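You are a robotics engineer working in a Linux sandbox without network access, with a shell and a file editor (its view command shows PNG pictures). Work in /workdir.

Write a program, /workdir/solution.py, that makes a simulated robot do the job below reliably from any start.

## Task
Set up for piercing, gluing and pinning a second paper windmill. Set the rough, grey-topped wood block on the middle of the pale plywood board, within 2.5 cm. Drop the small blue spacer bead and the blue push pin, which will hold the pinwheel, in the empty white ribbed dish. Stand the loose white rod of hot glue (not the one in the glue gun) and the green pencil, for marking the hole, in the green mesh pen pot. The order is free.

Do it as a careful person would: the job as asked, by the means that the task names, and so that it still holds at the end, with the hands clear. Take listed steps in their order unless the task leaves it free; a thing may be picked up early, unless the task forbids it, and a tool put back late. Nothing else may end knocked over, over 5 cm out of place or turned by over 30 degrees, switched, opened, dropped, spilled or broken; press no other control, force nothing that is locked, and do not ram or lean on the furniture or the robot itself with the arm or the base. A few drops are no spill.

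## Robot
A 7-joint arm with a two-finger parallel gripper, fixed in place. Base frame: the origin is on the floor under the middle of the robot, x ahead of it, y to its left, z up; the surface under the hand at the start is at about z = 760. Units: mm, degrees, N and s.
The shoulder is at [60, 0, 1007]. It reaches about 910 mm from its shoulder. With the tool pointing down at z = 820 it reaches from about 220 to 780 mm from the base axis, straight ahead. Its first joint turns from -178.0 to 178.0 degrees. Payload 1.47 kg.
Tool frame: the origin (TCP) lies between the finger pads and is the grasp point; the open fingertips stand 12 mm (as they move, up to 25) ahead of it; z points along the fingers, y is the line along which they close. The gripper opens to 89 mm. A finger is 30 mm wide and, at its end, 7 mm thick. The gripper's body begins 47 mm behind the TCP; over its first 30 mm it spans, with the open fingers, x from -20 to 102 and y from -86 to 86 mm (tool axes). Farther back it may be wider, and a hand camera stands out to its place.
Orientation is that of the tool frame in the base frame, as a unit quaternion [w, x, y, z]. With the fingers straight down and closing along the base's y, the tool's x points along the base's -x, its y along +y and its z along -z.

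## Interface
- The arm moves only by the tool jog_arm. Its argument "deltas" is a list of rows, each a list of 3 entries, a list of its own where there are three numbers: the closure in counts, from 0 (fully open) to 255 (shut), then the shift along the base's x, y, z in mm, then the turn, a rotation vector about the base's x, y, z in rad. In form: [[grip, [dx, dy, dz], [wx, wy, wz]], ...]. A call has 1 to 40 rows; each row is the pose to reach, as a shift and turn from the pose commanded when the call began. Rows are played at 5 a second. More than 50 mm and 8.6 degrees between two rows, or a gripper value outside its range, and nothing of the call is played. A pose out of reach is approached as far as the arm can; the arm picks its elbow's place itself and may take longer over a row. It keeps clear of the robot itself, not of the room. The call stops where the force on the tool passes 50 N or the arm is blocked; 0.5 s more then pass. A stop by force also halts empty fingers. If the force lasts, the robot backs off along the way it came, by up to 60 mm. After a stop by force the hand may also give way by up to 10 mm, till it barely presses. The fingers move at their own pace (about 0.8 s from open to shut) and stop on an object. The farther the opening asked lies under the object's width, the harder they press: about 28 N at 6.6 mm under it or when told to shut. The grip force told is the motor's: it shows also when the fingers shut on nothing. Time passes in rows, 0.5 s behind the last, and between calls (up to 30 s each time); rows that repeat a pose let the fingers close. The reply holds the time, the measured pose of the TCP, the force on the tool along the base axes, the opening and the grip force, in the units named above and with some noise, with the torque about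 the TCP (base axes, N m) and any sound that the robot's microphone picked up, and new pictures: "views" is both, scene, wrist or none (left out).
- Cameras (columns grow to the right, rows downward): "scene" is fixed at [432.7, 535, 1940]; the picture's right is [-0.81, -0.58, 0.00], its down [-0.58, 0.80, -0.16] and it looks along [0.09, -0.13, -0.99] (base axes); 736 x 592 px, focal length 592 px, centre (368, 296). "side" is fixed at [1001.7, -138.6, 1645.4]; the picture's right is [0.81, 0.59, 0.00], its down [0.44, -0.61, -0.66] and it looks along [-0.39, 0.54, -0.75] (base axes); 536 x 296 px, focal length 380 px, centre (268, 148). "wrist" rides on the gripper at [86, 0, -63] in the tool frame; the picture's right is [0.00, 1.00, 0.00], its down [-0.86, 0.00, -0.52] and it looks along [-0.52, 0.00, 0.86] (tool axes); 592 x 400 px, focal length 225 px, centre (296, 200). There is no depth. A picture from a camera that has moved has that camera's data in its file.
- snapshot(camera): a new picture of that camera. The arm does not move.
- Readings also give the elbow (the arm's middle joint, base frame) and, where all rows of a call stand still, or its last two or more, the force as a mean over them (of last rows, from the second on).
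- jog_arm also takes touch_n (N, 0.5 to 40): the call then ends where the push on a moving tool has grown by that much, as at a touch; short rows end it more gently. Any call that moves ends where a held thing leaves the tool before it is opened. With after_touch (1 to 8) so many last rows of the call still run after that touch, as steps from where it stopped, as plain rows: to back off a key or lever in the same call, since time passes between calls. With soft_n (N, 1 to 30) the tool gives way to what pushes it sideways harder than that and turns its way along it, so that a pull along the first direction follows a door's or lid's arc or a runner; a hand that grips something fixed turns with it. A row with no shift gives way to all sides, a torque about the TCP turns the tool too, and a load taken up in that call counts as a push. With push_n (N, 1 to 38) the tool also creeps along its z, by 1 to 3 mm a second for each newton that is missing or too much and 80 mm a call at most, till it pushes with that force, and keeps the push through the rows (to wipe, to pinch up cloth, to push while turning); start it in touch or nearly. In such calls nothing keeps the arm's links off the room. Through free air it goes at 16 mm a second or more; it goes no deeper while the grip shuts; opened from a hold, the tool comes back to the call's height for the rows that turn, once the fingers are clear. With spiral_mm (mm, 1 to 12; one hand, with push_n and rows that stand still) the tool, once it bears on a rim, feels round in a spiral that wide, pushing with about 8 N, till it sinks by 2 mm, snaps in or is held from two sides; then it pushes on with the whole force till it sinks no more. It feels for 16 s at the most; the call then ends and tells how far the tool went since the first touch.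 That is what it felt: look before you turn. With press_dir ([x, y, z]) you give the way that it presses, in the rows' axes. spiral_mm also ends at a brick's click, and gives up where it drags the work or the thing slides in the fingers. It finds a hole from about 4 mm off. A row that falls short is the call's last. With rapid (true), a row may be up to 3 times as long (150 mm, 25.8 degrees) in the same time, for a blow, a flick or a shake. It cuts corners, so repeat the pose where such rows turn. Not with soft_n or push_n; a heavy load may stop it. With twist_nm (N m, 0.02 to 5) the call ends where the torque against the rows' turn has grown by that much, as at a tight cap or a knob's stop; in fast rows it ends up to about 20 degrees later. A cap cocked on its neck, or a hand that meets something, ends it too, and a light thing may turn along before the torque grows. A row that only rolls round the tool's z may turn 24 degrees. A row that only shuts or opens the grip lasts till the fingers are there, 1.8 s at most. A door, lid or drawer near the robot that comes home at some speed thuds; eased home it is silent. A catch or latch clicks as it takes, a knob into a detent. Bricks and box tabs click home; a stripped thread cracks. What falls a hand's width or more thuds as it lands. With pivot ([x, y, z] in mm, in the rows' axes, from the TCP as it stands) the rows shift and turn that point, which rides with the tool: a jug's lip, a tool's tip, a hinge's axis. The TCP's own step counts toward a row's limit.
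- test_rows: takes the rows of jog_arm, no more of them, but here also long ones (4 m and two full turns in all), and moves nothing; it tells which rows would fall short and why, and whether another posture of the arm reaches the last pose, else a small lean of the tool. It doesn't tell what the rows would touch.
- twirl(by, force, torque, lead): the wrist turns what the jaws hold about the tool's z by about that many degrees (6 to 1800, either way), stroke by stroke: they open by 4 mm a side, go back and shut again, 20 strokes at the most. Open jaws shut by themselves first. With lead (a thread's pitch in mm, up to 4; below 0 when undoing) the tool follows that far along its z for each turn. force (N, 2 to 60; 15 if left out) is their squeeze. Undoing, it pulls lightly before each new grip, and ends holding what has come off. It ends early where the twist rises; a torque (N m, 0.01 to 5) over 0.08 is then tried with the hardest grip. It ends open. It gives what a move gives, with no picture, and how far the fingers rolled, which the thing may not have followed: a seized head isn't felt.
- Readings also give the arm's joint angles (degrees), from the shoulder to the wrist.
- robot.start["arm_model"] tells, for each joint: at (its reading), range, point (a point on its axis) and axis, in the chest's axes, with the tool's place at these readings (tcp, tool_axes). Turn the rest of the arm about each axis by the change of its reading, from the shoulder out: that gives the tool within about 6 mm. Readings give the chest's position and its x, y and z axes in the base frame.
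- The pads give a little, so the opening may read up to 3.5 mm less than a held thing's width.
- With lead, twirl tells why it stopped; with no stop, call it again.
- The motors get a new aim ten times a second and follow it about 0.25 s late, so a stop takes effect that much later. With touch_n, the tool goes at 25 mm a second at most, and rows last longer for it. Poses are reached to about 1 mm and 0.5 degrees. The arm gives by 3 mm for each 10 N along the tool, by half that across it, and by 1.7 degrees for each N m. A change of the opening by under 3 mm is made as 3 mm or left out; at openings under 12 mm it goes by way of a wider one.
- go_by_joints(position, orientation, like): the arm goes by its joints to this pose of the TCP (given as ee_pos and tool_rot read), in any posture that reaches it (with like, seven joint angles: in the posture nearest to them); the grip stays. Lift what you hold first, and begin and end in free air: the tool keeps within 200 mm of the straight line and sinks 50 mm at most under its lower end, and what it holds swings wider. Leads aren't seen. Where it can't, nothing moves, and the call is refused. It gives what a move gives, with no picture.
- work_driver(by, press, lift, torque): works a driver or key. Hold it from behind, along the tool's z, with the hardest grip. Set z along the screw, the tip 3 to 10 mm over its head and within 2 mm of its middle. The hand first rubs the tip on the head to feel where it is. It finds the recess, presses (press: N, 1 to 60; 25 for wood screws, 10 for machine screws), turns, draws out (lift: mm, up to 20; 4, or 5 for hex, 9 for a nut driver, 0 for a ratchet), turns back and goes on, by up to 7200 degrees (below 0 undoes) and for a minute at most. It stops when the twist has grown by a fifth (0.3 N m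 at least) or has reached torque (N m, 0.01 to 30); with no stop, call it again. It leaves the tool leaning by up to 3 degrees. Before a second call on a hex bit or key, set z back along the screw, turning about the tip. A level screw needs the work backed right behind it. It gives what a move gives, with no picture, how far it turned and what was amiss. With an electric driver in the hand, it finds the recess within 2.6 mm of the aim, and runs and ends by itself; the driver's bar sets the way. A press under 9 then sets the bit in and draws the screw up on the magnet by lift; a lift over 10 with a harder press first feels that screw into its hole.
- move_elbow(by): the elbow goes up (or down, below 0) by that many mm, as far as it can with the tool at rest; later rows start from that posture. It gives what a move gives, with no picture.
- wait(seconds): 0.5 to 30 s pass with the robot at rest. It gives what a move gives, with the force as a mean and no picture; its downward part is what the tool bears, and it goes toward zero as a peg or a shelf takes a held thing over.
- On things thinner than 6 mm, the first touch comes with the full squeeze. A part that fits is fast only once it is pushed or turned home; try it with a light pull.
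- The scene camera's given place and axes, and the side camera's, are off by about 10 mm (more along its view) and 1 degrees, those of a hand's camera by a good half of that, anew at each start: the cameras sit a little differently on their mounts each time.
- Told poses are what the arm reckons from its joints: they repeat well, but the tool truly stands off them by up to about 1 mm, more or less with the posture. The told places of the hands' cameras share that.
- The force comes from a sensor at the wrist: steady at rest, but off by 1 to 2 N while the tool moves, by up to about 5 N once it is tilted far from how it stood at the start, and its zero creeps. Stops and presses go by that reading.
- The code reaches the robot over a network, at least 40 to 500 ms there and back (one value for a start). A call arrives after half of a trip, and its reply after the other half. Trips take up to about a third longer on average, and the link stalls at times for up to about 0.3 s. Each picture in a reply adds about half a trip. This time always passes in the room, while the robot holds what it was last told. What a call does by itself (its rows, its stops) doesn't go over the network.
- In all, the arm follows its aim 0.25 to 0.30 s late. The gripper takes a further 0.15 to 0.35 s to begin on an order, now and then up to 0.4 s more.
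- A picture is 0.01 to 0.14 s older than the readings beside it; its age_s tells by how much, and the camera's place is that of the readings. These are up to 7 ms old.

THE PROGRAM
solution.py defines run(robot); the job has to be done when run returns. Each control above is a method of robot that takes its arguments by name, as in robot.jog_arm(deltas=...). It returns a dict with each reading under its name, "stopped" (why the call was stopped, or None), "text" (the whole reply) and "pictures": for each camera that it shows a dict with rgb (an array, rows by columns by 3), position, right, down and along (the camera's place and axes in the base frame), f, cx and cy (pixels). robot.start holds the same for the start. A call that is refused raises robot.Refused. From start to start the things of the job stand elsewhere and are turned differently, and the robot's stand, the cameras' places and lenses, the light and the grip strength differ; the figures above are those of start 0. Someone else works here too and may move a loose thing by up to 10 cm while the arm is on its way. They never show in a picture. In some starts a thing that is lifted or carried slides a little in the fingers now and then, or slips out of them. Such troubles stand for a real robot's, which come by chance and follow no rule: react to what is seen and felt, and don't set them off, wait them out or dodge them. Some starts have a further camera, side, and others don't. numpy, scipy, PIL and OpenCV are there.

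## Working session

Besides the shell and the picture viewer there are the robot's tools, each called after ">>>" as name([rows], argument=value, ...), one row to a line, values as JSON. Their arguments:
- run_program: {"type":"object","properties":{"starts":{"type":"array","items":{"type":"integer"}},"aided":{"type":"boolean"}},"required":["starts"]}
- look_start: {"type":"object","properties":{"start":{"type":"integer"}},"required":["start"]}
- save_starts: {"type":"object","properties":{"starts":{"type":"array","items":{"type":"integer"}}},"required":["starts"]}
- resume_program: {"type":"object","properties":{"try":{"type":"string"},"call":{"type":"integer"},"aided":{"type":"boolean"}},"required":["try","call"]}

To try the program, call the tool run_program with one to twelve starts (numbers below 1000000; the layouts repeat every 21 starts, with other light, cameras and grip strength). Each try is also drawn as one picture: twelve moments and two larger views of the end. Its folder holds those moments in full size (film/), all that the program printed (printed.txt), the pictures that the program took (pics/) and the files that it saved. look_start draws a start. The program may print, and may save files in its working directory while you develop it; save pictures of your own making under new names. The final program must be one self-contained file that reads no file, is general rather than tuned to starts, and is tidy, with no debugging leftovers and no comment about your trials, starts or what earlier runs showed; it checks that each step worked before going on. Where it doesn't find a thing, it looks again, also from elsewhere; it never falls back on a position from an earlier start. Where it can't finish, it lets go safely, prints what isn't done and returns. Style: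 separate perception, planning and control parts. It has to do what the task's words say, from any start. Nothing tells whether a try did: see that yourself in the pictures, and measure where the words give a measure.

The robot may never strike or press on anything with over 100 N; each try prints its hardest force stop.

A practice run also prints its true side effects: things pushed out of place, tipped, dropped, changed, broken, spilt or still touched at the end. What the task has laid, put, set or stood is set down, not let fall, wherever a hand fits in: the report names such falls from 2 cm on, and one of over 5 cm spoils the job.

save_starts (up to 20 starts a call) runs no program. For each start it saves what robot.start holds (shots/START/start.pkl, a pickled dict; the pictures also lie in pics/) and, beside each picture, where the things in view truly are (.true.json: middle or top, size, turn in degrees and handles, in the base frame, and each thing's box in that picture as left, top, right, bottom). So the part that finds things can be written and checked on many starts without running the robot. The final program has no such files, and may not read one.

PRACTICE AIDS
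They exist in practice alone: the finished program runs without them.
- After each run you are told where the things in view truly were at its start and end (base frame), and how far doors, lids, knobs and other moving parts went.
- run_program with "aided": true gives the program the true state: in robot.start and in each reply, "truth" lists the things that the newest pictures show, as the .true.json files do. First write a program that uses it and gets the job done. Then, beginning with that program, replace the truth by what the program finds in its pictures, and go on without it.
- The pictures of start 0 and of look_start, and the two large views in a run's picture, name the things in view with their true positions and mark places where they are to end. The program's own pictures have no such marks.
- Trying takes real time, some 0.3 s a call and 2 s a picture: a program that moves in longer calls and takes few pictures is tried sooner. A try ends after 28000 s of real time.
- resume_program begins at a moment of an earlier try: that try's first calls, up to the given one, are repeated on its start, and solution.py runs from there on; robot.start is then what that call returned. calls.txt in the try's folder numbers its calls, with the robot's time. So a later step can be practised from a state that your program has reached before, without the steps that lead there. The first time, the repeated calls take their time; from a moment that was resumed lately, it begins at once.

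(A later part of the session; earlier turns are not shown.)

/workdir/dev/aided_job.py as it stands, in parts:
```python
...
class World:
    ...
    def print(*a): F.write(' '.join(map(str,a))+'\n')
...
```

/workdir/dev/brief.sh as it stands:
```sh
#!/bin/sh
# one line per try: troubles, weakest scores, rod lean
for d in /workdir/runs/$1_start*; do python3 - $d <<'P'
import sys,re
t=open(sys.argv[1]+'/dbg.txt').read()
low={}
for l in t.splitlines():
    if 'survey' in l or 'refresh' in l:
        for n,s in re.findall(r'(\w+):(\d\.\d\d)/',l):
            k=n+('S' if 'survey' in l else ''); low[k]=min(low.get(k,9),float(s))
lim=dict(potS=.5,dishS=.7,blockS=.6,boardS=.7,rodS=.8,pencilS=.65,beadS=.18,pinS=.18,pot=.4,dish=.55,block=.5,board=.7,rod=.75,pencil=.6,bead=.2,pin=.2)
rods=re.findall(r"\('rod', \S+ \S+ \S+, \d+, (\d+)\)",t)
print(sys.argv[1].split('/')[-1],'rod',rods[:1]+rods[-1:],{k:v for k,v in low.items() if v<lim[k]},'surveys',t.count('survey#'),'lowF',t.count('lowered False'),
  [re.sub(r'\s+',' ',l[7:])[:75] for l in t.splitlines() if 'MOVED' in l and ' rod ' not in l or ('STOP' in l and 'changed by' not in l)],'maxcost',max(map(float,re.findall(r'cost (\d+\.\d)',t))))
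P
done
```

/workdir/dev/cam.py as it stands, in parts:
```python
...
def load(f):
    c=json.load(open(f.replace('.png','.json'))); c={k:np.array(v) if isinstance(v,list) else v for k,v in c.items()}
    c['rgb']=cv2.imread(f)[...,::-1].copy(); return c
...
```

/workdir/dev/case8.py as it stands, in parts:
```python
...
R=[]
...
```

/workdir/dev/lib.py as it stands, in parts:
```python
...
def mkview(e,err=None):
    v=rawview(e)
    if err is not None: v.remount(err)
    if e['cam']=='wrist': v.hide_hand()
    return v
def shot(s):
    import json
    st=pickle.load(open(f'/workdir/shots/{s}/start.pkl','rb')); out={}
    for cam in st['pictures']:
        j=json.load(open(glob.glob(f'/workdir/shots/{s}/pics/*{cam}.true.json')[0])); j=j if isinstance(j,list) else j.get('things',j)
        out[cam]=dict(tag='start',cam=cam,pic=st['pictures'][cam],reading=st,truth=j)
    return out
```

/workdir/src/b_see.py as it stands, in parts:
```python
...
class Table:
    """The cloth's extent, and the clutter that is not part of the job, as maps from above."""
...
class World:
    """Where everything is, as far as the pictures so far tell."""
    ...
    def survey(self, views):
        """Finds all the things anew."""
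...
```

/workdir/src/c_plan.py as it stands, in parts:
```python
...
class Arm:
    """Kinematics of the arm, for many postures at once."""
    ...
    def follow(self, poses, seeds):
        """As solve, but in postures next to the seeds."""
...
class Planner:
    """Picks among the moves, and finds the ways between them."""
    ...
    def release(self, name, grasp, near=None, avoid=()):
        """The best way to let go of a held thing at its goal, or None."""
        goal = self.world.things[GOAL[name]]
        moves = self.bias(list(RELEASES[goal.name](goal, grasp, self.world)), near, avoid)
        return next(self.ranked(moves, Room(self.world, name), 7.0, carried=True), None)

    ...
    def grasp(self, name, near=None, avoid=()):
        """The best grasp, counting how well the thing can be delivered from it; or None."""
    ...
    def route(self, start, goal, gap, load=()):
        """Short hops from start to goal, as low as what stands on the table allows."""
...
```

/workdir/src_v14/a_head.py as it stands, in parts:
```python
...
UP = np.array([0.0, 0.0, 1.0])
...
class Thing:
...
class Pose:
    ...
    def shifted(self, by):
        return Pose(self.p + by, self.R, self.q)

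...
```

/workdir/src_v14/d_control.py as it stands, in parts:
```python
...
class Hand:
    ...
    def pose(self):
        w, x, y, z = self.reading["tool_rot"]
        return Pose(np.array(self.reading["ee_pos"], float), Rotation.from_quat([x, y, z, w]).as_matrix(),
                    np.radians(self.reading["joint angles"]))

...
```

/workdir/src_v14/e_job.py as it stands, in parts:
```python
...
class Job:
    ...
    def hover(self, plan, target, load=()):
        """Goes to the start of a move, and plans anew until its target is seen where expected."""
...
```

>>> run_program(starts=[48,49,50,51,52,53,54,55,56,57,58,59], aided=true)

```text
start 48: the program ran to its end; ended at 274 s after 181 calls; force stops 0; side effects: none; picture: runs/015_start48/film.png
truly, at the start (base frame, mm): rough wood block middle [136.0, 552.0, 782.0], turned -45.0 degrees; plywood base board middle [293.0, 542.0, 764.0], turned 144.0 degrees; spacer bead middle [207.0, 429.0, 763.0], turned -178.0 degrees; paint dish middle [423.0, 191.0, 783.0], turned -24.0 degrees; push pin middle [395.0, 296.0, 764.0], turned -45.0 degrees; hot glue refill middle [417.0, 460.0, 763.0], turned -45.0 degrees; pen pot middle [700.0, 25.0, 809.0], turned 126.0 degrees; wooden windmill stand middle [924.0, 706.0, 782.0], turned -134.0 degrees; pencil middle [616.0, 428.0, 764.0], turned -93.0 degrees
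truly, at the end (base frame, mm): rough wood block middle [296.0, 543.0, 791.0], turned -36.0 degrees; plywood base board middle [294.0, 542.0, 764.0], turned 144.0 degrees; paint dish middle [423.0, 191.0, 783.0], turned -23.0 degrees; hot glue refill middle [701.0, 14.0, 811.0], turned 6.0 degrees; pen pot middle [700.0, 26.0, 809.0], turned 126.0 degrees; wooden windmill stand middle [924.0, 706.0, 782.0], turned -134.0 degrees; pencil middle [716.0, 20.0, 836.0], turned -40.0 degrees; bradawl middle [791.0, 230.0, 769.0], turned 133.0 degrees; hot glue gun middle [933.0, 149.0, 810.0], turned -173.0 degrees; glue gun trigger middle [940.0, 150.0, 799.0], slid to -0.0 (shut 0.0, open 12.0); bamboo stick middle [741.0, 362.0, 762.0], turned 42.0 degrees; bamboo stick middle [711.0, 378.0, 762.0], turned 48.0 degrees
truly, parts that move: chequered pinwheel hub turns from 0 (shut) to 360 (open) degrees: 0 at the start, 0 to 0 on the way, 0 at the end; glue gun trigger slides from 0 (shut) to 12 (open) mm: -0 at the start, -0 to -0 on the way, -0 at the end; glue gun switch slides from 0 (shut) to 8 (open) mm: 0 at the start, 0 to 0 on the way, 0 at the end
pencil: the pencil is not where it was
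Done: block on the board, bead and pin in the dish, rod and pencil in the pot.

start 49: the program ran to its end; ended at 280 s after 168 calls; force stops 0; side effects: none; picture: runs/015_start49/film.png
truly, at the start (base frame, mm): rough wood block middle [29.0, 703.0, 782.0], turned -45.0 degrees; plywood base board middle [323.0, 654.0, 764.0], turned -4.0 degrees; spacer bead middle [367.0, 514.0, 763.0], turned -46.0 degrees; paint dish middle [687.0, 151.0, 783.0], turned -83.0 degrees; hot glue refill middle [488.0, 531.0, 763.0], turned -45.0 degrees; pen pot middle [637.0, 369.0, 809.0], turned -86.0 degrees; wooden windmill stand middle [967.0, 734.0, 782.0], turned 136.0 degrees; pencil middle [404.0, 308.0, 764.0], turned 134.0 degrees
truly, at the end (base frame, mm): rough wood block middle [318.0, 652.0, 791.0], turned -4.0 degrees; plywood base board middle [323.0, 654.0, 764.0], turned -4.0 degrees; spacer bead middle [691.0, 158.0, 771.0], turned -62.0 degrees; paint dish middle [687.0, 151.0, 783.0], turned -83.0 degrees; push pin middle [691.0, 146.0, 772.0], turned -50.0 degrees; hot glue refill middle [646.0, 360.0, 811.0], turned 42.0 degrees; pen pot middle [637.0, 369.0, 809.0], turned -86.0 degrees; wooden windmill stand middle [967.0, 734.0, 782.0], turned 136.0 degrees; pencil middle [653.0, 370.0, 835.0], turned 174.0 degrees; bamboo stick middle [781.0, 449.0, 762.0], turned 48.0 degrees; bamboo stick middle [812.0, 433.0, 762.0], turned 42.0 degrees; bradawl middle [862.0, 301.0, 769.0], turned 133.0 degrees
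truly, parts that move: glue gun trigger slides from 0 (shut) to 12 (open) mm: -0 at the start, -0 to -0 on the way, -0 at the end; chequered pinwheel hub turns from 0 (shut) to 360 (open) degrees: 0 at the start, 0 to 0 on the way, 0 at the end
Done: block on the board, bead and pin in the dish, rod and pencil in the pot.

start 50: the program ran to its end; ended at 244 s after 136 calls; force stops 0; side effects: none; picture: runs/015_start50/film.png
truly, at the start (base frame, mm): rough wood block middle [413.0, 531.0, 782.0], turned -90.0 degrees; plywood base board middle [538.0, 179.0, 764.0], turned 159.0 degrees; spacer bead middle [428.0, 198.0, 763.0], turned -44.0 degrees; paint dish middle [508.0, -112.0, 783.0], turned -134.0 degrees; push pin middle [489.0, -20.0, 764.0], turned -90.0 degrees; hot glue refill middle [620.0, 80.0, 763.0], turned -90.0 degrees; pen pot middle [576.0, -355.0, 809.0], turned 162.0 degrees; wooden windmill stand middle [1120.0, -120.0, 782.0], turned -90.0 degrees; pencil middle [760.0, 5.0, 764.0], turned 172.0 degrees
truly, at the end (base frame, mm): rough wood block middle [538.0, 178.0, 791.0], turned 159.0 degrees; plywood base board middle [538.0, 179.0, 764.0], turned 160.0 degrees; paint dish middle [502.0, -111.0, 783.0], turned -130.0 degrees; hot glue refill middle [606.0, -107.0, 764.0], turned -65.0 degrees; pen pot middle [576.0, -355.0, 809.0], turned 162.0 degrees; wooden windmill stand middle [1120.0, -120.0, 782.0], turned -90.0 degrees; pencil middle [760.0, 5.0, 764.0], turned 172.0 degrees
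truly, parts that move: chequered pinwheel hub turns from 0 (shut) to 360 (open) degrees: 0 at the start, 0 to 0 on the way, 0 at the end; glue gun trigger slides from 0 (shut) to 12 (open) mm: -0 at the start, -0 to -0 on the way, -0 at the end
rod: the arm did not get there
rod: no clear way there
rod: no clear way there
rod: no clear way there
rod: no clear way there
rod: no clear way there
pencil: no clear way there
pencil: no clear way there
pencil: no clear way there
pencil: no clear way there
pencil: no clear way there
pencil: no clear way there
dish: no clear way there
board: no clear way there
Not done: the rod was not seen at its place (pot).
Not done: the pencil was not seen at its place (pot).

start 51: the program ran to its end; ended at 256 s after 165 calls; force stops 0; side effects: none; picture: runs/015_start51/film.png
truly, at the start (base frame, mm): rough wood block middle [359.0, 436.0, 782.0], turned -45.0 degrees; plywood base board middle [437.0, 656.0, 764.0], turned -106.0 degrees; spacer bead middle [366.0, 353.0, 763.0], turned -138.0 degrees; paint dish middle [619.0, 465.0, 783.0], turned -130.0 degrees; push pin middle [466.0, 367.0, 764.0], turned -45.0 degrees; hot glue refill middle [488.0, 530.0, 763.0], turned -45.0 degrees; pen pot middle [684.0, 334.0, 809.0], turned 136.0 degrees; wooden windmill stand middle [983.0, 742.0, 782.0], turned -45.0 degrees; pencil middle [566.0, 218.0, 764.0], turned -40.0 degrees
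truly, at the end (base frame, mm): rough wood block middle [436.0, 652.0, 791.0], turned -106.0 degrees; plywood base board middle [437.0, 656.0, 764.0], turned -106.0 degrees; spacer bead middle [639.0, 482.0, 771.0], turned 149.0 degrees; paint dish middle [619.0, 465.0, 783.0], turned -130.0 degrees; push pin middle [621.0, 488.0, 773.0], turned 155.0 degrees; hot glue refill middle [680.0, 347.0, 811.0], turned -178.0 degrees; pen pot middle [684.0, 334.0, 809.0], turned 136.0 degrees; wooden windmill stand middle [983.0, 742.0, 782.0], turned -45.0 degrees; pencil middle [696.0, 346.0, 836.0], turned 62.0 degrees; bamboo stick middle [781.0, 449.0, 762.0], turned 48.0 degrees; bamboo stick middle [812.0, 433.0, 762.0], turned 42.0 degrees; bradawl middle [862.0, 301.0, 769.0], turned 133.0 degrees; glue gun switch middle [1028.0, 223.0, 862.0], slid to 0.0 (shut 0.0, open 8.0); hot glue gun middle [1004.0, 220.0, 810.0], turned -173.0 degrees; glue gun trigger middle [1010.0, 221.0, 799.0], slid to -0.0 (shut 0.0, open 12.0)
truly, parts that move: chequered pinwheel hub turns from 0 (shut) to 360 (open) degrees: 0 at the start, 0 to 0 on the way, 0 at the end; glue gun switch slides from 0 (shut) to 8 (open) mm: 0 at the start, 0 to 0 on the way, 0 at the end; glue gun trigger slides from 0 (shut) to 12 (open) mm: -0 at the start, -0 to -0 on the way, -0 at the end
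Done: block on the board, bead and pin in the dish, rod and pencil in the pot.

start 52: the program ran to its end; ended at 292 s after 172 calls; force stops 0; side effects: none; picture: runs/015_start52/film.png
truly, at the start (base frame, mm): rough wood block middle [171.0, 741.0, 782.0], turned -45.0 degrees; plywood base board middle [453.0, 619.0, 764.0], turned 57.0 degrees; paint dish middle [602.0, 363.0, 783.0], turned 118.0 degrees; hot glue refill middle [453.0, 495.0, 763.0], turned -45.0 degrees; pen pot middle [743.0, 37.0, 809.0], turned 51.0 degrees; wooden windmill stand middle [948.0, 707.0, 782.0], turned -45.0 degrees; pencil middle [549.0, 118.0, 764.0], turned -70.0 degrees
truly, at the end (base frame, mm): rough wood block middle [449.0, 618.0, 791.0], turned -123.0 degrees; plywood base board middle [452.0, 619.0, 764.0], turned 57.0 degrees; spacer bead middle [608.0, 371.0, 771.0], turned 79.0 degrees; paint dish middle [602.0, 363.0, 783.0], turned 118.0 degrees; push pin middle [599.0, 362.0, 773.0], turned -54.0 degrees; hot glue refill middle [746.0, 54.0, 812.0], turned 162.0 degrees; pen pot middle [743.0, 37.0, 809.0], turned 51.0 degrees; wooden windmill stand middle [948.0, 707.0, 782.0], turned -45.0 degrees; pencil middle [758.0, 43.0, 836.0], turned 23.0 degrees; bradawl middle [827.0, 265.0, 769.0], turned 133.0 degrees; hot glue gun middle [968.0, 185.0, 810.0], turned -173.0 degrees; glue gun trigger middle [975.0, 185.0, 799.0], slid to -0.0 (shut 0.0, open 12.0); bamboo stick middle [776.0, 397.0, 762.0], turned 42.0 degrees; bamboo stick middle [746.0, 414.0, 762.0], turned 48.0 degrees
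truly, parts that move: chequered pinwheel hub turns from 0 (shut) to 360 (open) degrees: 0 at the start, 0 to 0 on the way, 0 at the end; glue gun trigger slides from 0 (shut) to 12 (open) mm: -0 at the start, -0 to -0 on the way, -0 at the end; glue gun switch slides from 0 (shut) to 8 (open) mm: 0 at the start, 0 to 0 on the way, 0 at the end
Done: block on the board, bead and pin in the dish, rod and pencil in the pot.

start 53: the program ran to its end; ended at 320 s after 196 calls; force stops 0; side effects: none; picture: runs/015_start53/film.png
truly, at the start (base frame, mm): rough wood block middle [118.0, 671.0, 782.0], turned -45.0 degrees; plywood base board middle [377.0, 612.0, 764.0], turned -101.0 degrees; paint dish middle [592.0, 277.0, 783.0], turned -38.0 degrees; push pin middle [466.0, 367.0, 764.0], turned -45.0 degrees; hot glue refill middle [488.0, 531.0, 763.0], turned -45.0 degrees; pen pot middle [658.0, 113.0, 809.0], turned 17.0 degrees; wooden windmill stand middle [983.0, 743.0, 782.0], turned -45.0 degrees; pencil middle [623.0, 586.0, 764.0], turned -131.0 degrees
truly, at the end (base frame, mm): rough wood block middle [375.0, 608.0, 791.0], turned -101.0 degrees; plywood base board middle [377.0, 612.0, 764.0], turned -101.0 degrees; spacer bead middle [598.0, 283.0, 771.0], turned -47.0 degrees; paint dish middle [592.0, 277.0, 783.0], turned -38.0 degrees; push pin middle [592.0, 279.0, 774.0], turned -65.0 degrees; hot glue refill middle [662.0, 100.0, 811.0], turned 2.0 degrees; pen pot middle [658.0, 113.0, 809.0], turned 17.0 degrees; wooden windmill stand middle [983.0, 743.0, 782.0], turned -45.0 degrees; pencil middle [676.0, 112.0, 836.0], turned -28.0 degrees; bradawl middle [862.0, 301.0, 769.0], turned 133.0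 degrees; bamboo stick middle [781.0, 449.0, 762.0], turned 48.0 degrees; bamboo stick middle [812.0, 433.0, 762.0], turned 42.0 degrees; hot glue gun middle [1004.0, 220.0, 810.0], turned -173.0 degrees
truly, parts that move: glue gun trigger slides from 0 (shut) to 12 (open) mm: -0 at the start, -0 to -0 on the way, -0 at the end; chequered pinwheel hub turns from 0 (shut) to 360 (open) degrees: 0 at the start, 0 to 0 on the way, 0 at the end
pencil: it slipped out of the fingers
Done: block on the board, bead and pin in the dish, rod and pencil in the pot.

start 54: the program ran to its end; ended at 253 s after 161 calls; force stops 0; side effects: none; picture: runs/015_start54/film.png
truly, at the start (base frame, mm): rough wood block middle [288.0, 548.0, 782.0], turned -45.0 degrees; plywood base board middle [212.0, 414.0, 764.0], turned -67.0 degrees; spacer bead middle [344.0, 313.0, 763.0], turned -106.0 degrees; paint dish middle [561.0, 428.0, 783.0], turned 27.0 degrees; hot glue refill middle [417.0, 460.0, 763.0], turned -45.0 degrees; pen pot middle [644.0, 35.0, 809.0], turned 54.0 degrees; wooden windmill stand middle [905.0, 700.0, 782.0], turned 45.0 degrees; pencil middle [550.0, 242.0, 764.0], turned -54.0 degrees
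truly, at the end (base frame, mm): rough wood block middle [213.0, 413.0, 791.0], turned -67.0 degrees; plywood base board middle [212.0, 414.0, 764.0], turned -67.0 degrees; spacer bead middle [567.0, 435.0, 771.0], turned -125.0 degrees; paint dish middle [561.0, 428.0, 783.0], turned 27.0 degrees; hot glue refill middle [642.0, 20.0, 812.0], turned -19.0 degrees; pen pot middle [644.0, 35.0, 809.0], turned 54.0 degrees; wooden windmill stand middle [905.0, 700.0, 782.0], turned 45.0 degrees; pencil middle [657.0, 26.0, 836.0], turned -35.0 degrees; bradawl middle [791.0, 230.0, 769.0], turned 133.0 degrees; glue gun switch middle [958.0, 153.0, 862.0], slid to 0.0 (shut 0.0, open 8.0); hot glue gun middle [933.0, 150.0, 810.0], turned -173.0 degrees; glue gun trigger middle [940.0, 150.0, 799.0], slid to -0.0 (shut 0.0, open 12.0); bamboo stick middle [741.0, 362.0, 762.0], turned 42.0 degrees; bamboo stick middle [710.0, 379.0, 762.0], turned 48.0 degrees
truly, parts that move: glue gun switch slides from 0 (shut) to 8 (open) mm: 0 at the start, 0 to 0 on the way, 0 at the end; glue gun trigger slides from 0 (shut) to 12 (open) mm: -0 at the start, -0 to -0 on the way, -0 at the end
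Done: block on the board, bead and pin in the dish, rod and pencil in the pot.

start 55: the program ran to its end; ended at 289 s after 164 calls; force stops 0; side effects: none; picture: runs/015_start55/film.png
truly, at the start (base frame, mm): rough wood block middle [287.0, 435.0, 782.0], turned -45.0 degrees; plywood base board middle [365.0, 610.0, 764.0], turned -126.0 degrees; spacer bead middle [360.0, 229.0, 763.0], turned -5.0 degrees; paint dish middle [436.0, 195.0, 783.0], turned 41.0 degrees; hot glue refill middle [417.0, 460.0, 763.0], turned -45.0 degrees; pen pot middle [548.0, 82.0, 809.0], turned -53.0 degrees; wooden windmill stand middle [943.0, 723.0, 782.0], turned -144.0 degrees; pencil middle [602.0, 132.0, 764.0], turned 130.0 degrees
truly, at the end (base frame, mm): rough wood block middle [365.0, 609.0, 791.0], turned -126.0 degrees; plywood base board middle [365.0, 611.0, 764.0], turned -126.0 degrees; spacer bead middle [445.0, 196.0, 771.0], turned -16.0 degrees; paint dish middle [436.0, 195.0, 783.0], turned 41.0 degrees; hot glue refill middle [536.0, 80.0, 811.0], turned -79.0 degrees; pen pot middle [548.0, 82.0, 809.0], turned -53.0 degrees; wooden windmill stand middle [943.0, 723.0, 782.0], turned -144.0 degrees; pencil middle [533.0, 87.0, 836.0], turned 162.0 degrees; bradawl middle [791.0, 230.0, 769.0], turned 133.0 degrees; bamboo stick middle [710.0, 379.0, 762.0], turned 48.0 degrees; bamboo stick middle [741.0, 362.0, 762.0], turned 42.0 degrees
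truly, parts that move: chequered pinwheel hub turns from 0 (shut) to 360 (open) degrees: 0 at the start, 0 to 0 on the way, 0 at the end; glue gun trigger slides from 0 (shut) to 12 (open) mm: -0 at the start, -0 to -0 on the way, -0 at the end
Done: block on the board, bead and pin in the dish, rod and pencil in the pot.

start 56: the program ran to its end; ended at 254 s after 172 calls; force stops 0; side effects: none; picture: runs/015_start56/film.png
truly, at the start (base frame, mm): rough wood block middle [154.0, 614.0, 782.0], turned -45.0 degrees; plywood base board middle [219.0, 386.0, 764.0], turned 138.0 degrees; paint dish middle [501.0, 243.0, 783.0], turned 120.0 degrees; hot glue refill middle [417.0, 460.0, 763.0], turned -45.0 degrees; pen pot middle [586.0, 80.0, 809.0], turned -51.0 degrees; wooden windmill stand middle [912.0, 672.0, 782.0], turned -45.0 degrees; pencil middle [532.0, 393.0, 764.0], turned -31.0 degrees
truly, at the end (base frame, mm): rough wood block middle [225.0, 382.0, 791.0], turned -42.0 degrees; plywood base board middle [219.0, 386.0, 764.0], turned 138.0 degrees; spacer bead middle [505.0, 251.0, 771.0], turned -67.0 degrees; paint dish middle [501.0, 243.0, 783.0], turned 120.0 degrees; push pin middle [503.0, 241.0, 773.0], turned -51.0 degrees; hot glue refill middle [577.0, 88.0, 811.0], turned -136.0 degrees; pen pot middle [586.0, 80.0, 809.0], turned -51.0 degrees; wooden windmill stand middle [912.0, 672.0, 782.0], turned -45.0 degrees; pencil middle [577.0, 67.0, 835.0], turned 36.0 degrees; bradawl middle [791.0, 230.0, 769.0], turned 133.0 degrees; bamboo stick middle [711.0, 378.0, 762.0], turned 48.0 degrees; bamboo stick middle [741.0, 362.0, 762.0], turned 42.0 degrees; hot glue gun middle [933.0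, 149.0, 810.0], turned -173.0 degrees; glue gun trigger middle [940.0, 150.0, 799.0], slid to -0.0 (shut 0.0, open 12.0)
truly, parts that move: chequered pinwheel hub turns from 0 (shut) to 360 (open) degrees: 0 at the start, 0 to 0 on the way, 0 at the end; glue gun trigger slides from 0 (shut) to 12 (open) mm: -0 at the start, -0 to -0 on the way, -0 at the end
Done: block on the board, bead and pin in the dish, rod and pencil in the pot.

start 57: the program ran to its end; ended at 255 s after 170 calls; force stops 0; side effects: none; picture: runs/015_start57/film.png
truly, at the start (base frame, mm): rough wood block middle [53.0, 573.0, 782.0], turned -45.0 degrees; plywood base board middle [286.0, 341.0, 764.0], turned 102.0 degrees; spacer bead middle [388.0, 267.0, 763.0], turned -37.0 degrees; paint dish middle [614.0, 351.0, 783.0], turned 117.0 degrees; push pin middle [430.0, 261.0, 764.0], turned -45.0 degrees; hot glue refill middle [452.0, 424.0, 763.0], turned -45.0 degrees; pen pot middle [645.0, 61.0, 809.0], turned 85.0 degrees; wooden windmill stand middle [947.0, 637.0, 782.0], turned -45.0 degrees; pencil middle [509.0, 297.0, 764.0], turned 114.0 degrees
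truly, at the end (base frame, mm): rough wood block middle [282.0, 339.0, 791.0], turned -79.0 degrees; plywood base board middle [285.0, 341.0, 764.0], turned 102.0 degrees; spacer bead middle [622.0, 353.0, 771.0], turned -24.0 degrees; paint dish middle [614.0, 351.0, 783.0], turned 117.0 degrees; push pin middle [615.0, 349.0, 774.0], turned -45.0 degrees; hot glue refill middle [639.0, 72.0, 811.0], turned -160.0 degrees; pen pot middle [645.0, 61.0, 809.0], turned 85.0 degrees; wooden windmill stand middle [947.0, 637.0, 782.0], turned -45.0 degrees; pencil middle [640.0, 46.0, 836.0], turned -120.0 degrees; bradawl middle [827.0, 195.0, 769.0], turned 133.0 degrees; bamboo stick middle [746.0, 343.0, 762.0], turned 48.0 degrees; bamboo stick middle [776.0, 327.0, 762.0], turned 42.0 degrees; hot glue gun middle [968.0, 114.0, 810.0], turned -173.0 degrees; glue gun trigger middle [975.0, 115.0, 799.0], slid to -0.0 (shut 0.0, open 12.0)
truly, parts that move: glue gun trigger slides from 0 (shut) to 12 (open) mm: -0 at the start, -0 to -0 on the way, -0 at the end; chequered pinwheel hub turns from 0 (shut) to 360 (open) degrees: 0 at the start, 0 to 0 on the way, 0 at the end
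Done: block on the board, bead and pin in the dish, rod and pencil in the pot.

start 58: the program ran to its end; ended at 297 s after 171 calls; force stops 0; side effects: none; picture: runs/015_start58/film.png
truly, at the start (base frame, mm): rough wood block middle [52.0, 649.0, 782.0], turned -45.0 degrees; plywood base board middle [291.0, 615.0, 764.0], turned -179.0 degrees; spacer bead middle [253.0, 451.0, 763.0], turned 64.0 degrees; paint dish middle [693.0, 180.0, 783.0], turned -68.0 degrees; hot glue refill middle [453.0, 495.0, 763.0], turned -45.0 degrees; pen pot middle [761.0, 47.0, 809.0], turned -127.0 degrees; wooden windmill stand middle [937.0, 716.0, 782.0], turned -60.0 degrees; pencil middle [363.0, 348.0, 764.0], turned -114.0 degrees
truly, at the end (base frame, mm): rough wood block middle [290.0, 615.0, 791.0], turned 1.0 degrees; plywood base board middle [291.0, 615.0, 764.0], turned -179.0 degrees; spacer bead middle [697.0, 187.0, 771.0], turned 69.0 degrees; paint dish middle [693.0, 180.0, 783.0], turned -68.0 degrees; push pin middle [690.0, 179.0, 774.0], turned -53.0 degrees; hot glue refill middle [762.0, 59.0, 811.0], turned 163.0 degrees; pen pot middle [761.0, 47.0, 809.0], turned -127.0 degrees; wooden windmill stand middle [937.0, 716.0, 782.0], turned -60.0 degrees; pencil middle [773.0, 35.0, 836.0], turned -19.0 degrees; glue gun switch middle [993.0, 188.0, 862.0], slid to 0.0 (shut 0.0, open 8.0); hot glue gun middle [968.0, 185.0, 810.0], turned -173.0 degrees; bradawl middle [827.0, 265.0, 769.0], turned 133.0 degrees; glue gun trigger middle [975.0, 185.0, 799.0], slid to -0.0 (shut 0.0, open 12.0); bamboo stick middle [776.0, 397.0, 762.0], turned 42.0 degrees; bamboo stick middle [746.0, 414.0, 762.0],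 turned 48.0 degrees
truly, parts that move: glue gun trigger slides from 0 (shut) to 12 (open) mm: -0 at the start, -0 to -0 on the way, -0 at the end; glue gun switch slides from 0 (shut) to 8 (open) mm: 0 at the start, 0 to 0 on the way, 0 at the end; chequered pinwheel hub turns from 0 (shut) to 360 (open) degrees: 0 at the start, 0 to 0 on the way, 0 at the end
Done: block on the board, bead and pin in the dish, rod and pencil in the pot.

start 59: the program ran to its end; ended at 396 s after 225 calls; force stops 0; side effects: none; picture: runs/015_start59/film.png
truly, at the start (base frame, mm): rough wood block middle [375.0, 547.0, 782.0], turned -45.0 degrees; plywood base board middle [226.0, 660.0, 764.0], turned 175.0 degrees; spacer bead middle [174.0, 486.0, 763.0], turned 97.0 degrees; paint dish middle [607.0, 111.0, 783.0], turned -61.0 degrees; push pin middle [430.0, 331.0, 764.0], turned -45.0 degrees; hot glue refill middle [453.0, 495.0, 763.0], turned -45.0 degrees; pen pot middle [721.0, 40.0, 809.0], turned -68.0 degrees; wooden windmill stand middle [948.0, 707.0, 782.0], turned -45.0 degrees; pencil middle [588.0, 393.0, 764.0], turned 94.0 degrees
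truly, at the end (base frame, mm): rough wood block middle [223.0, 665.0, 791.0], turned -6.0 degrees; plywood base board middle [226.0, 661.0, 764.0], turned 175.0 degrees; spacer bead middle [611.0, 118.0, 771.0], turned 80.0 degrees; paint dish middle [607.0, 111.0, 783.0], turned -61.0 degrees; push pin middle [610.0, 97.0, 772.0], turned 103.0 degrees; hot glue refill middle [725.0, 28.0, 811.0], turned 1.0 degrees; pen pot middle [721.0, 40.0, 809.0], turned -68.0 degrees; wooden windmill stand middle [948.0, 707.0, 782.0], turned -45.0 degrees; pencil middle [729.0, 54.0, 835.0], turned -146.0 degrees; bradawl middle [827.0, 265.0, 769.0], turned 133.0 degrees; hot glue gun middle [968.0, 185.0, 810.0], turned -173.0 degrees; bamboo stick middle [776.0, 397.0, 762.0], turned 42.0 degrees; bamboo stick middle [746.0, 414.0, 762.0], turned 48.0 degrees
truly, parts that move: chequered pinwheel hub turns from 0 (shut) to 360 (open) degrees: 0 at the start, 0 to 0 on the way, 0 at the end; glue gun trigger slides from 0 (shut) to 12 (open) mm: -0 at the start, -0 to -0 on the way, -0 at the end
block: the block is not where it was
pencil: it slipped out of the fingers
Done: block on the board, bead and pin in the dish, rod and pencil in the pot.
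```

```bash
cd /workdir && dev/brief.sh 015; sed -n '/GRASP rod/,$p' runs/015_start50/dbg.txt | cut -c1-230 | head -40; tail -32 runs/015_start50/calls.txt | cut -c1-260
```

```text
015_start48 rod ['26', '26'] {'boardS': 0.55} surveys 2 lowF 0 [' MOVED pencil [616.0, 428.0, 764.0] [683.0, 473.0, 764.0] tilt 72'] maxcost 4.8
015_start49 rod ['23', '23'] {} surveys 1 lowF 0 [] maxcost 4.4
015_start50 rod [] {} surveys 1 lowF 0 [] maxcost 5.2
015_start51 rod ['24', '24'] {'bead': 0.16} surveys 1 lowF 0 [] maxcost 4.4
015_start52 rod ['20', '20'] {} surveys 1 lowF 0 [] maxcost 4.7
015_start53 rod ['24', '24'] {'rod': 0.71} surveys 2 lowF 0 [' STOP the held thing left the tool; the commanded pose is now the measured ', ' MOVED pencil [623.0, 586.0, 764.0] [641.0, 513.0, 764.0] tilt 54'] maxcost 4.4
015_start54 rod ['22', '22'] {} surveys 1 lowF 0 [] maxcost 4.7
015_start55 rod ['24', '24'] {} surveys 1 lowF 0 [] maxcost 4.5
015_start56 rod ['24', '24'] {'rod': 0.7} surveys 1 lowF 0 [] maxcost 4.5
015_start57 rod ['26', '26'] {} surveys 1 lowF 0 [] maxcost 4.5
015_start58 rod ['25', '25'] {} surveys 1 lowF 0 [] maxcost 4.7
015_start59 rod ['24', '24'] {} surveys 3 lowF 0 [' MOVED block [375.0, 547.0, 782.0] [429.0, 607.0, 782.0] tilt 0', ' STOP the held thing left the tool; the commanded pose is now the measured '] maxcost 4.6
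 149.0 GRASP rod [573.3, 78.0, 788.3] az 0 tilt 45 gap 26.0 cost 5.2 6.0s
 160.2   refresh#18 rod:1.00/1.0/1
 160.2   hover rod [573.3, 78.7, 788.3] az -0 tilt 45 gap 26.0 cost 5.2
 165.4   refresh#19 rod:0.99/1.0/1
 169.9   STOP stopped in row 6: the force on the tool changed by as much as was aske [573.8, 79.1, 788.5]
 174.1   picked gap 6.9 z 788.9
 183.6 PRINT rod: the arm did not get there
 195.0   STOP stopped in row 30: the force on the tool changed by as much as was ask [572.0, -115.2, 797.8]
 202.3 PRINT rod: no clear way there
 205.6 PRINT rod: no clear way there
 208.9 PRINT rod: no clear way there
 212.3 PRINT rod: no clear way there
 215.6 PRINT rod: no clear way there
 219.0 PRINT pencil: no clear way there
 221.9 PRINT pencil: no clear way there
 225.1 PRINT pencil: no clear way there
 228.3 PRINT pencil: no clear way there
 231.5 PRINT pencil: no clear way there
 234.8 PRINT pencil: no clear way there
 237.9 PRINT dish: no clear way there
 241.1 PRINT board: no clear way there
 244.2 PRINT Not done: the rod was not seen at its place (pot).
 244.2 PRINT Not done: the pencil was not seen at its place (pot).
103 160.4 s snapshot
104 161.5 s jog_arm
105 165.4 s jog_arm
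106 165.6 s snapshot
107 166.6 s jog_arm
108 167.9 s jog_arm
109 169.9 s jog_arm
110 170.8 s jog_arm
111 172.6 s jog_arm
112 174.1 s jog_arm
113 178.0 s go_by_joints
114 181.8 s jog_arm
115 183.6 s jog_arm
116 184.9 s jog_arm
117 195.0 s jog_arm
118 196.8 s jog_arm
119 198.3 s jog_arm
120 200.2 s jog_arm
121 202.3 s jog_arm
122 205.6 s jog_arm
123 208.9 s jog_arm
124 212.3 s jog_arm
125 215.6 s jog_arm
126 219.0 s jog_arm
127 221.9 s jog_arm
128 225.1 s jog_arm
129 228.3 s jog_arm
130 231.5 s jog_arm
131 234.8 s jog_arm
132 237.9 s jog_arm
133 241.1 s jog_arm
134 244.2 s jog_arm
```

View /workdir/runs/015_start50/film.png

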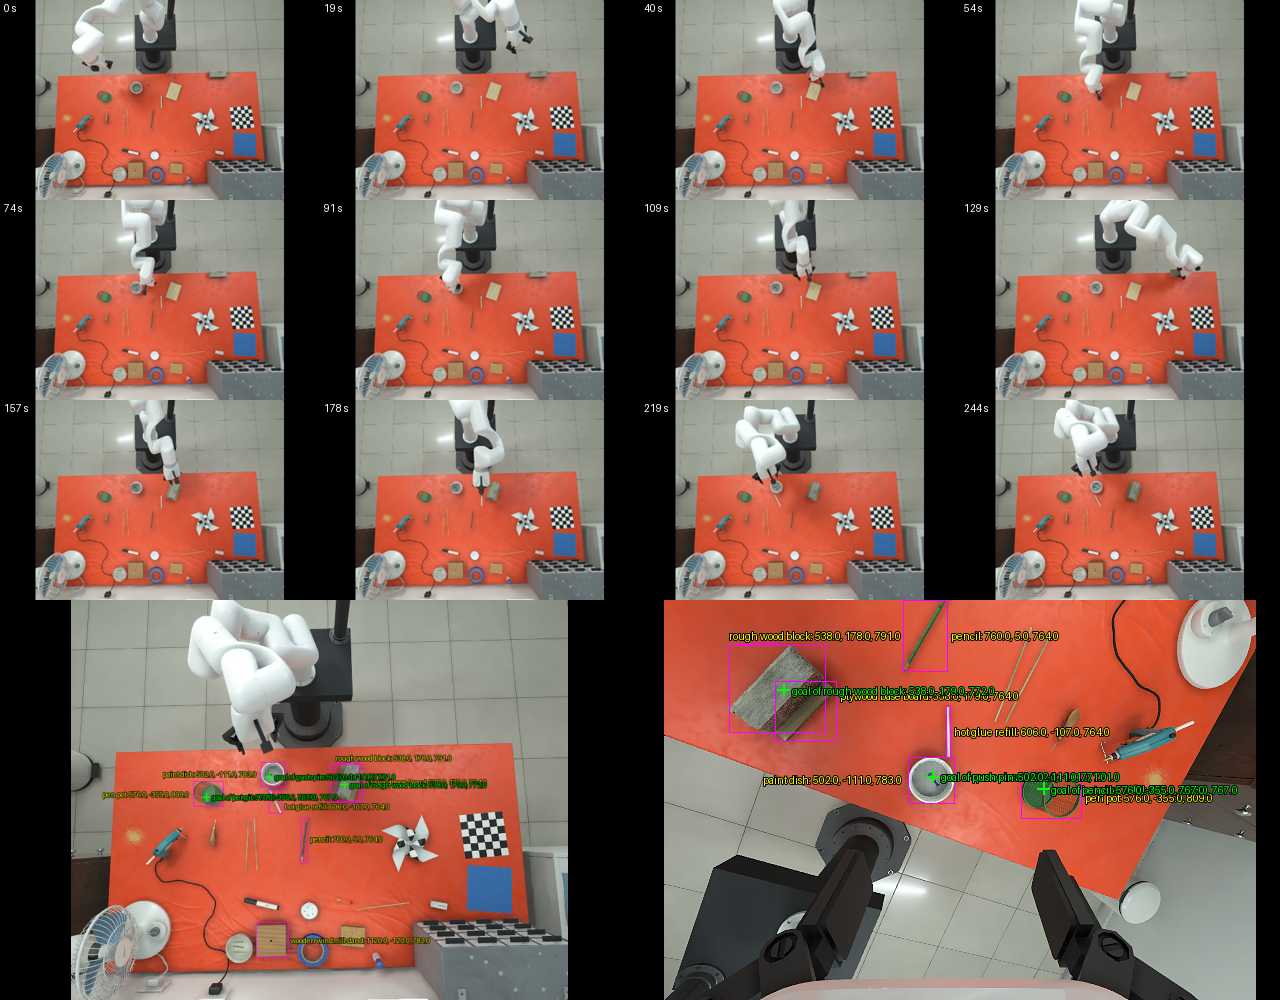

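```bash
cd /workdir && ls runs/015_start50; head -c 600 runs/015_start50/calls.txt; cat > dev/case9.py <<'P'
import sys; sys.path.insert(0,'dev')
from lib import *
np.set_printoptions(precision=0,suppress=True,linewidth=170)
L=pickle.load(open('runs/015_start50/log.pkl','rb')); e=L[19]
st=shot(8)['wrist']['reading']
print(L[0]['reading'].keys())
arm=Arm(st)
views=[mkview(x,e['mount']) for x in L if 'sweep' in x['tag']]
w=World(arm.shoulder,Table(views)); w.survey(views)
W=pickle.loads(e['world']); w.things={n:Thing(**t) for n,t in W['things'].items()}; w.done={'bead','pin','block'}
pl=Planner(arm,w); g=pl.grasp('rod'); print(g.pose.p,np.degrees(g.pose.q),g.tilt,e['reading']['joint angles'])
del w.things['rod']
s=g.pose.shifted(UP*25); arm.follow([s],[np.radians(e['reading']['joint angles'])])
r=pl.release('rod',g); print('rel',r.hover.p,np.degrees(r.hover.q),np.degrees(r.tilt),r.cost)
print(s.p,np.degrees(s.q))
for p in pl.route(s,r.hover,6.9,g.load): print(p.p,np.degrees(p.q),np.round(p.R[:,2],2).tolist(),np.round(Rotation.from_matrix(p.R).as_quat(),4).tolist())
pickle.dump((pl.route(s,r.hover,6.9,g.load)and[(p.p,p.R,p.q) for p in pl.route(s,r.hover,6.9,g.load)]),open('dev/r50.pkl','wb'))
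P
python3 dev/case9.py
```

```text
calls.txt
dbg.txt
film
film.png
log.pkl
pics
printed.txt
solution.py
1 1.8 s go_by_joints
2 3.4 s go_by_joints
3 5.1 s go_by_joints
4 6.7 s go_by_joints
5 6.9 s snapshot
6 8.4 s go_by_joints
7 9.8 s go_by_joints
8 10.0 s snapshot
9 11.8 s go_by_joints
10 11.9 s snapshot
11 13.6 s go_by_joints
12 13.8 s snapshot
13 16.2 s jog_arm
14 16.3 s snapshot
15 18.5 s jog_arm
16 27.1 s jog_arm
17 28.4 s go_by_joints
18 29.7 s go_by_joints
19 29.9 s snapshot
20 30.9 s jog_arm
21 34.9 s jog_arm
22 35.0 s snapshot
23 36.1 s jog_arm
24 37.4 s jog_arm
25 39.3 s jog_arm
26 40.2 s jog_arm
27 41.9 s jog_arm
28 43.4 s jog_arm
29 44.9 s go_by_joints
30 47.0 s go_by_joints
31 48.4 sdict_keys(['stopped', 'text', 'clock', 'ee_pos', 'tool_rot', 'ft_force', 'torque', 'finger_gap', 'grasp_force', 'joint angles', 'elbow', 'chest position', 'chest axes'])
[573.  79. 788.] [ 20.  28.  -5. 146.  15. -39.   1.] 0.7853981633974483 [15.4, 24.2, 1.7, 147.9, 20.9, -37.8, -5.2]
rel [ 574. -355.  990.] [-26.  43.  -0.  54. -23.  94. -65.] 25.11483488614456 0.939116934464831
[573.  79. 813.] [ 16.  23.   0. 147.  21. -35.  -5.]
[ 573.   79. 1013.] [  21.    1.   -1.  114.  147.  -26. -136.] [0.71, -0.0, -0.71] [0.9239, -0.0, 0.3827, 0.0]
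[ 573.  -30. 1013.] [ -5. -12.   0. 134.  11.  27. -29.] [0.52, 0.05, -0.85] [0.9527, 0.1368, 0.271, 0.0138]
[ 574. -138. 1013.] [-16.  -2.  -0. 117.   4.  48. -50.] [0.3, -0.03, -0.95] [0.9511, 0.2687, 0.1412, 0.0566]
[ 574. -247. 1013.] [-22.  14.  -0.  94. -11.  68. -59.] [0.02, -0.19, -0.98] [0.9338, 0.3442, -0.0248, 0.0944]
[ 574. -355. 1013.] [-25.  44.  -0.  48. -23.  99. -67.] [-0.33, -0.27, -0.91] [0.9172, 0.3338, -0.2043, 0.0744]
[ 574. -355.  990.] [-26.  43.  -0.  54. -23.  94. -65.] [-0.33, -0.27, -0.91] [0.9172, 0.3338, -0.2043, 0.0744]
```

```bash
cd /workdir && cat > solution.py <<'P'
def run(robot):
    print(robot.start["ee_pos"], robot.start["tool_rot"], robot.start["joint angles"])
    try:
        r = robot.go_by_joints(position=[573,-30,1013], orientation=[0.0138,0.9527,0.1368,0.271], like=[-5,-12,0,134,11,27,-29])
        print("ok", r["ee_pos"], r["joint angles"])
    except robot.Refused as e:
        print("refused:", e)
        try:
            r = robot.go_by_joints(position=[573,-30,1013], orientation=[0.0138,0.9527,0.1368,0.271])
            print("ok2", r["ee_pos"], r["joint angles"])
        except robot.Refused as e:
            print("refused2:", e)
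P
```

```text
(no output)
```

>>> resume_program(try="015_start50", call=113)

```text
start 50: the program ran to its end; ended at 178 s after 2 calls; force stops 0; side effects: refill is still touched; picture: runs/016_start50/film.png
truly, at the start (base frame, mm): rough wood block middle [413.0, 531.0, 782.0], turned -90.0 degrees; plywood base board middle [538.0, 179.0, 764.0], turned 159.0 degrees; spacer bead middle [428.0, 198.0, 763.0], turned -44.0 degrees; paint dish middle [508.0, -112.0, 783.0], turned -134.0 degrees; push pin middle [489.0, -20.0, 764.0], turned -90.0 degrees; hot glue refill middle [620.0, 80.0, 763.0], turned -90.0 degrees; pen pot middle [576.0, -355.0, 809.0], turned 162.0 degrees; wooden windmill stand middle [1120.0, -120.0, 782.0], turned -90.0 degrees; pencil middle [760.0, 5.0, 764.0], turned 172.0 degrees
truly, at the end (base frame, mm): rough wood block middle [538.0, 178.0, 791.0], turned 159.0 degrees; plywood base board middle [538.0, 179.0, 764.0], turned 160.0 degrees; spacer bead middle [515.0, -110.0, 771.0], turned -55.0 degrees; paint dish middle [508.0, -112.0, 783.0], turned -134.0 degrees; push pin middle [500.0, -130.0, 773.0], turned 145.0 degrees; hot glue refill middle [620.0, 80.0, 989.0], turned -90.0 degrees; pen pot middle [576.0, -355.0, 809.0], turned 162.0 degrees; wooden windmill stand middle [1120.0, -120.0, 782.0], turned -90.0 degrees; pencil middle [760.0, 5.0, 764.0], turned 172.0 degrees; bamboo stick middle [770.0, -185.0, 762.0], turned 3.0 degrees; bamboo stick middle [780.0, -218.0, 762.0], turned -3.0 degrees
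[573.5, 79.8, 1014.0] [-0.002, 0.924, -0.003, 0.383] [14.1, 0.7, 5.1, 113.8, 147.7, -25.6, -136.2]
refused: it found no way there; nothing moved
refused2: it found no way there; nothing moved
```

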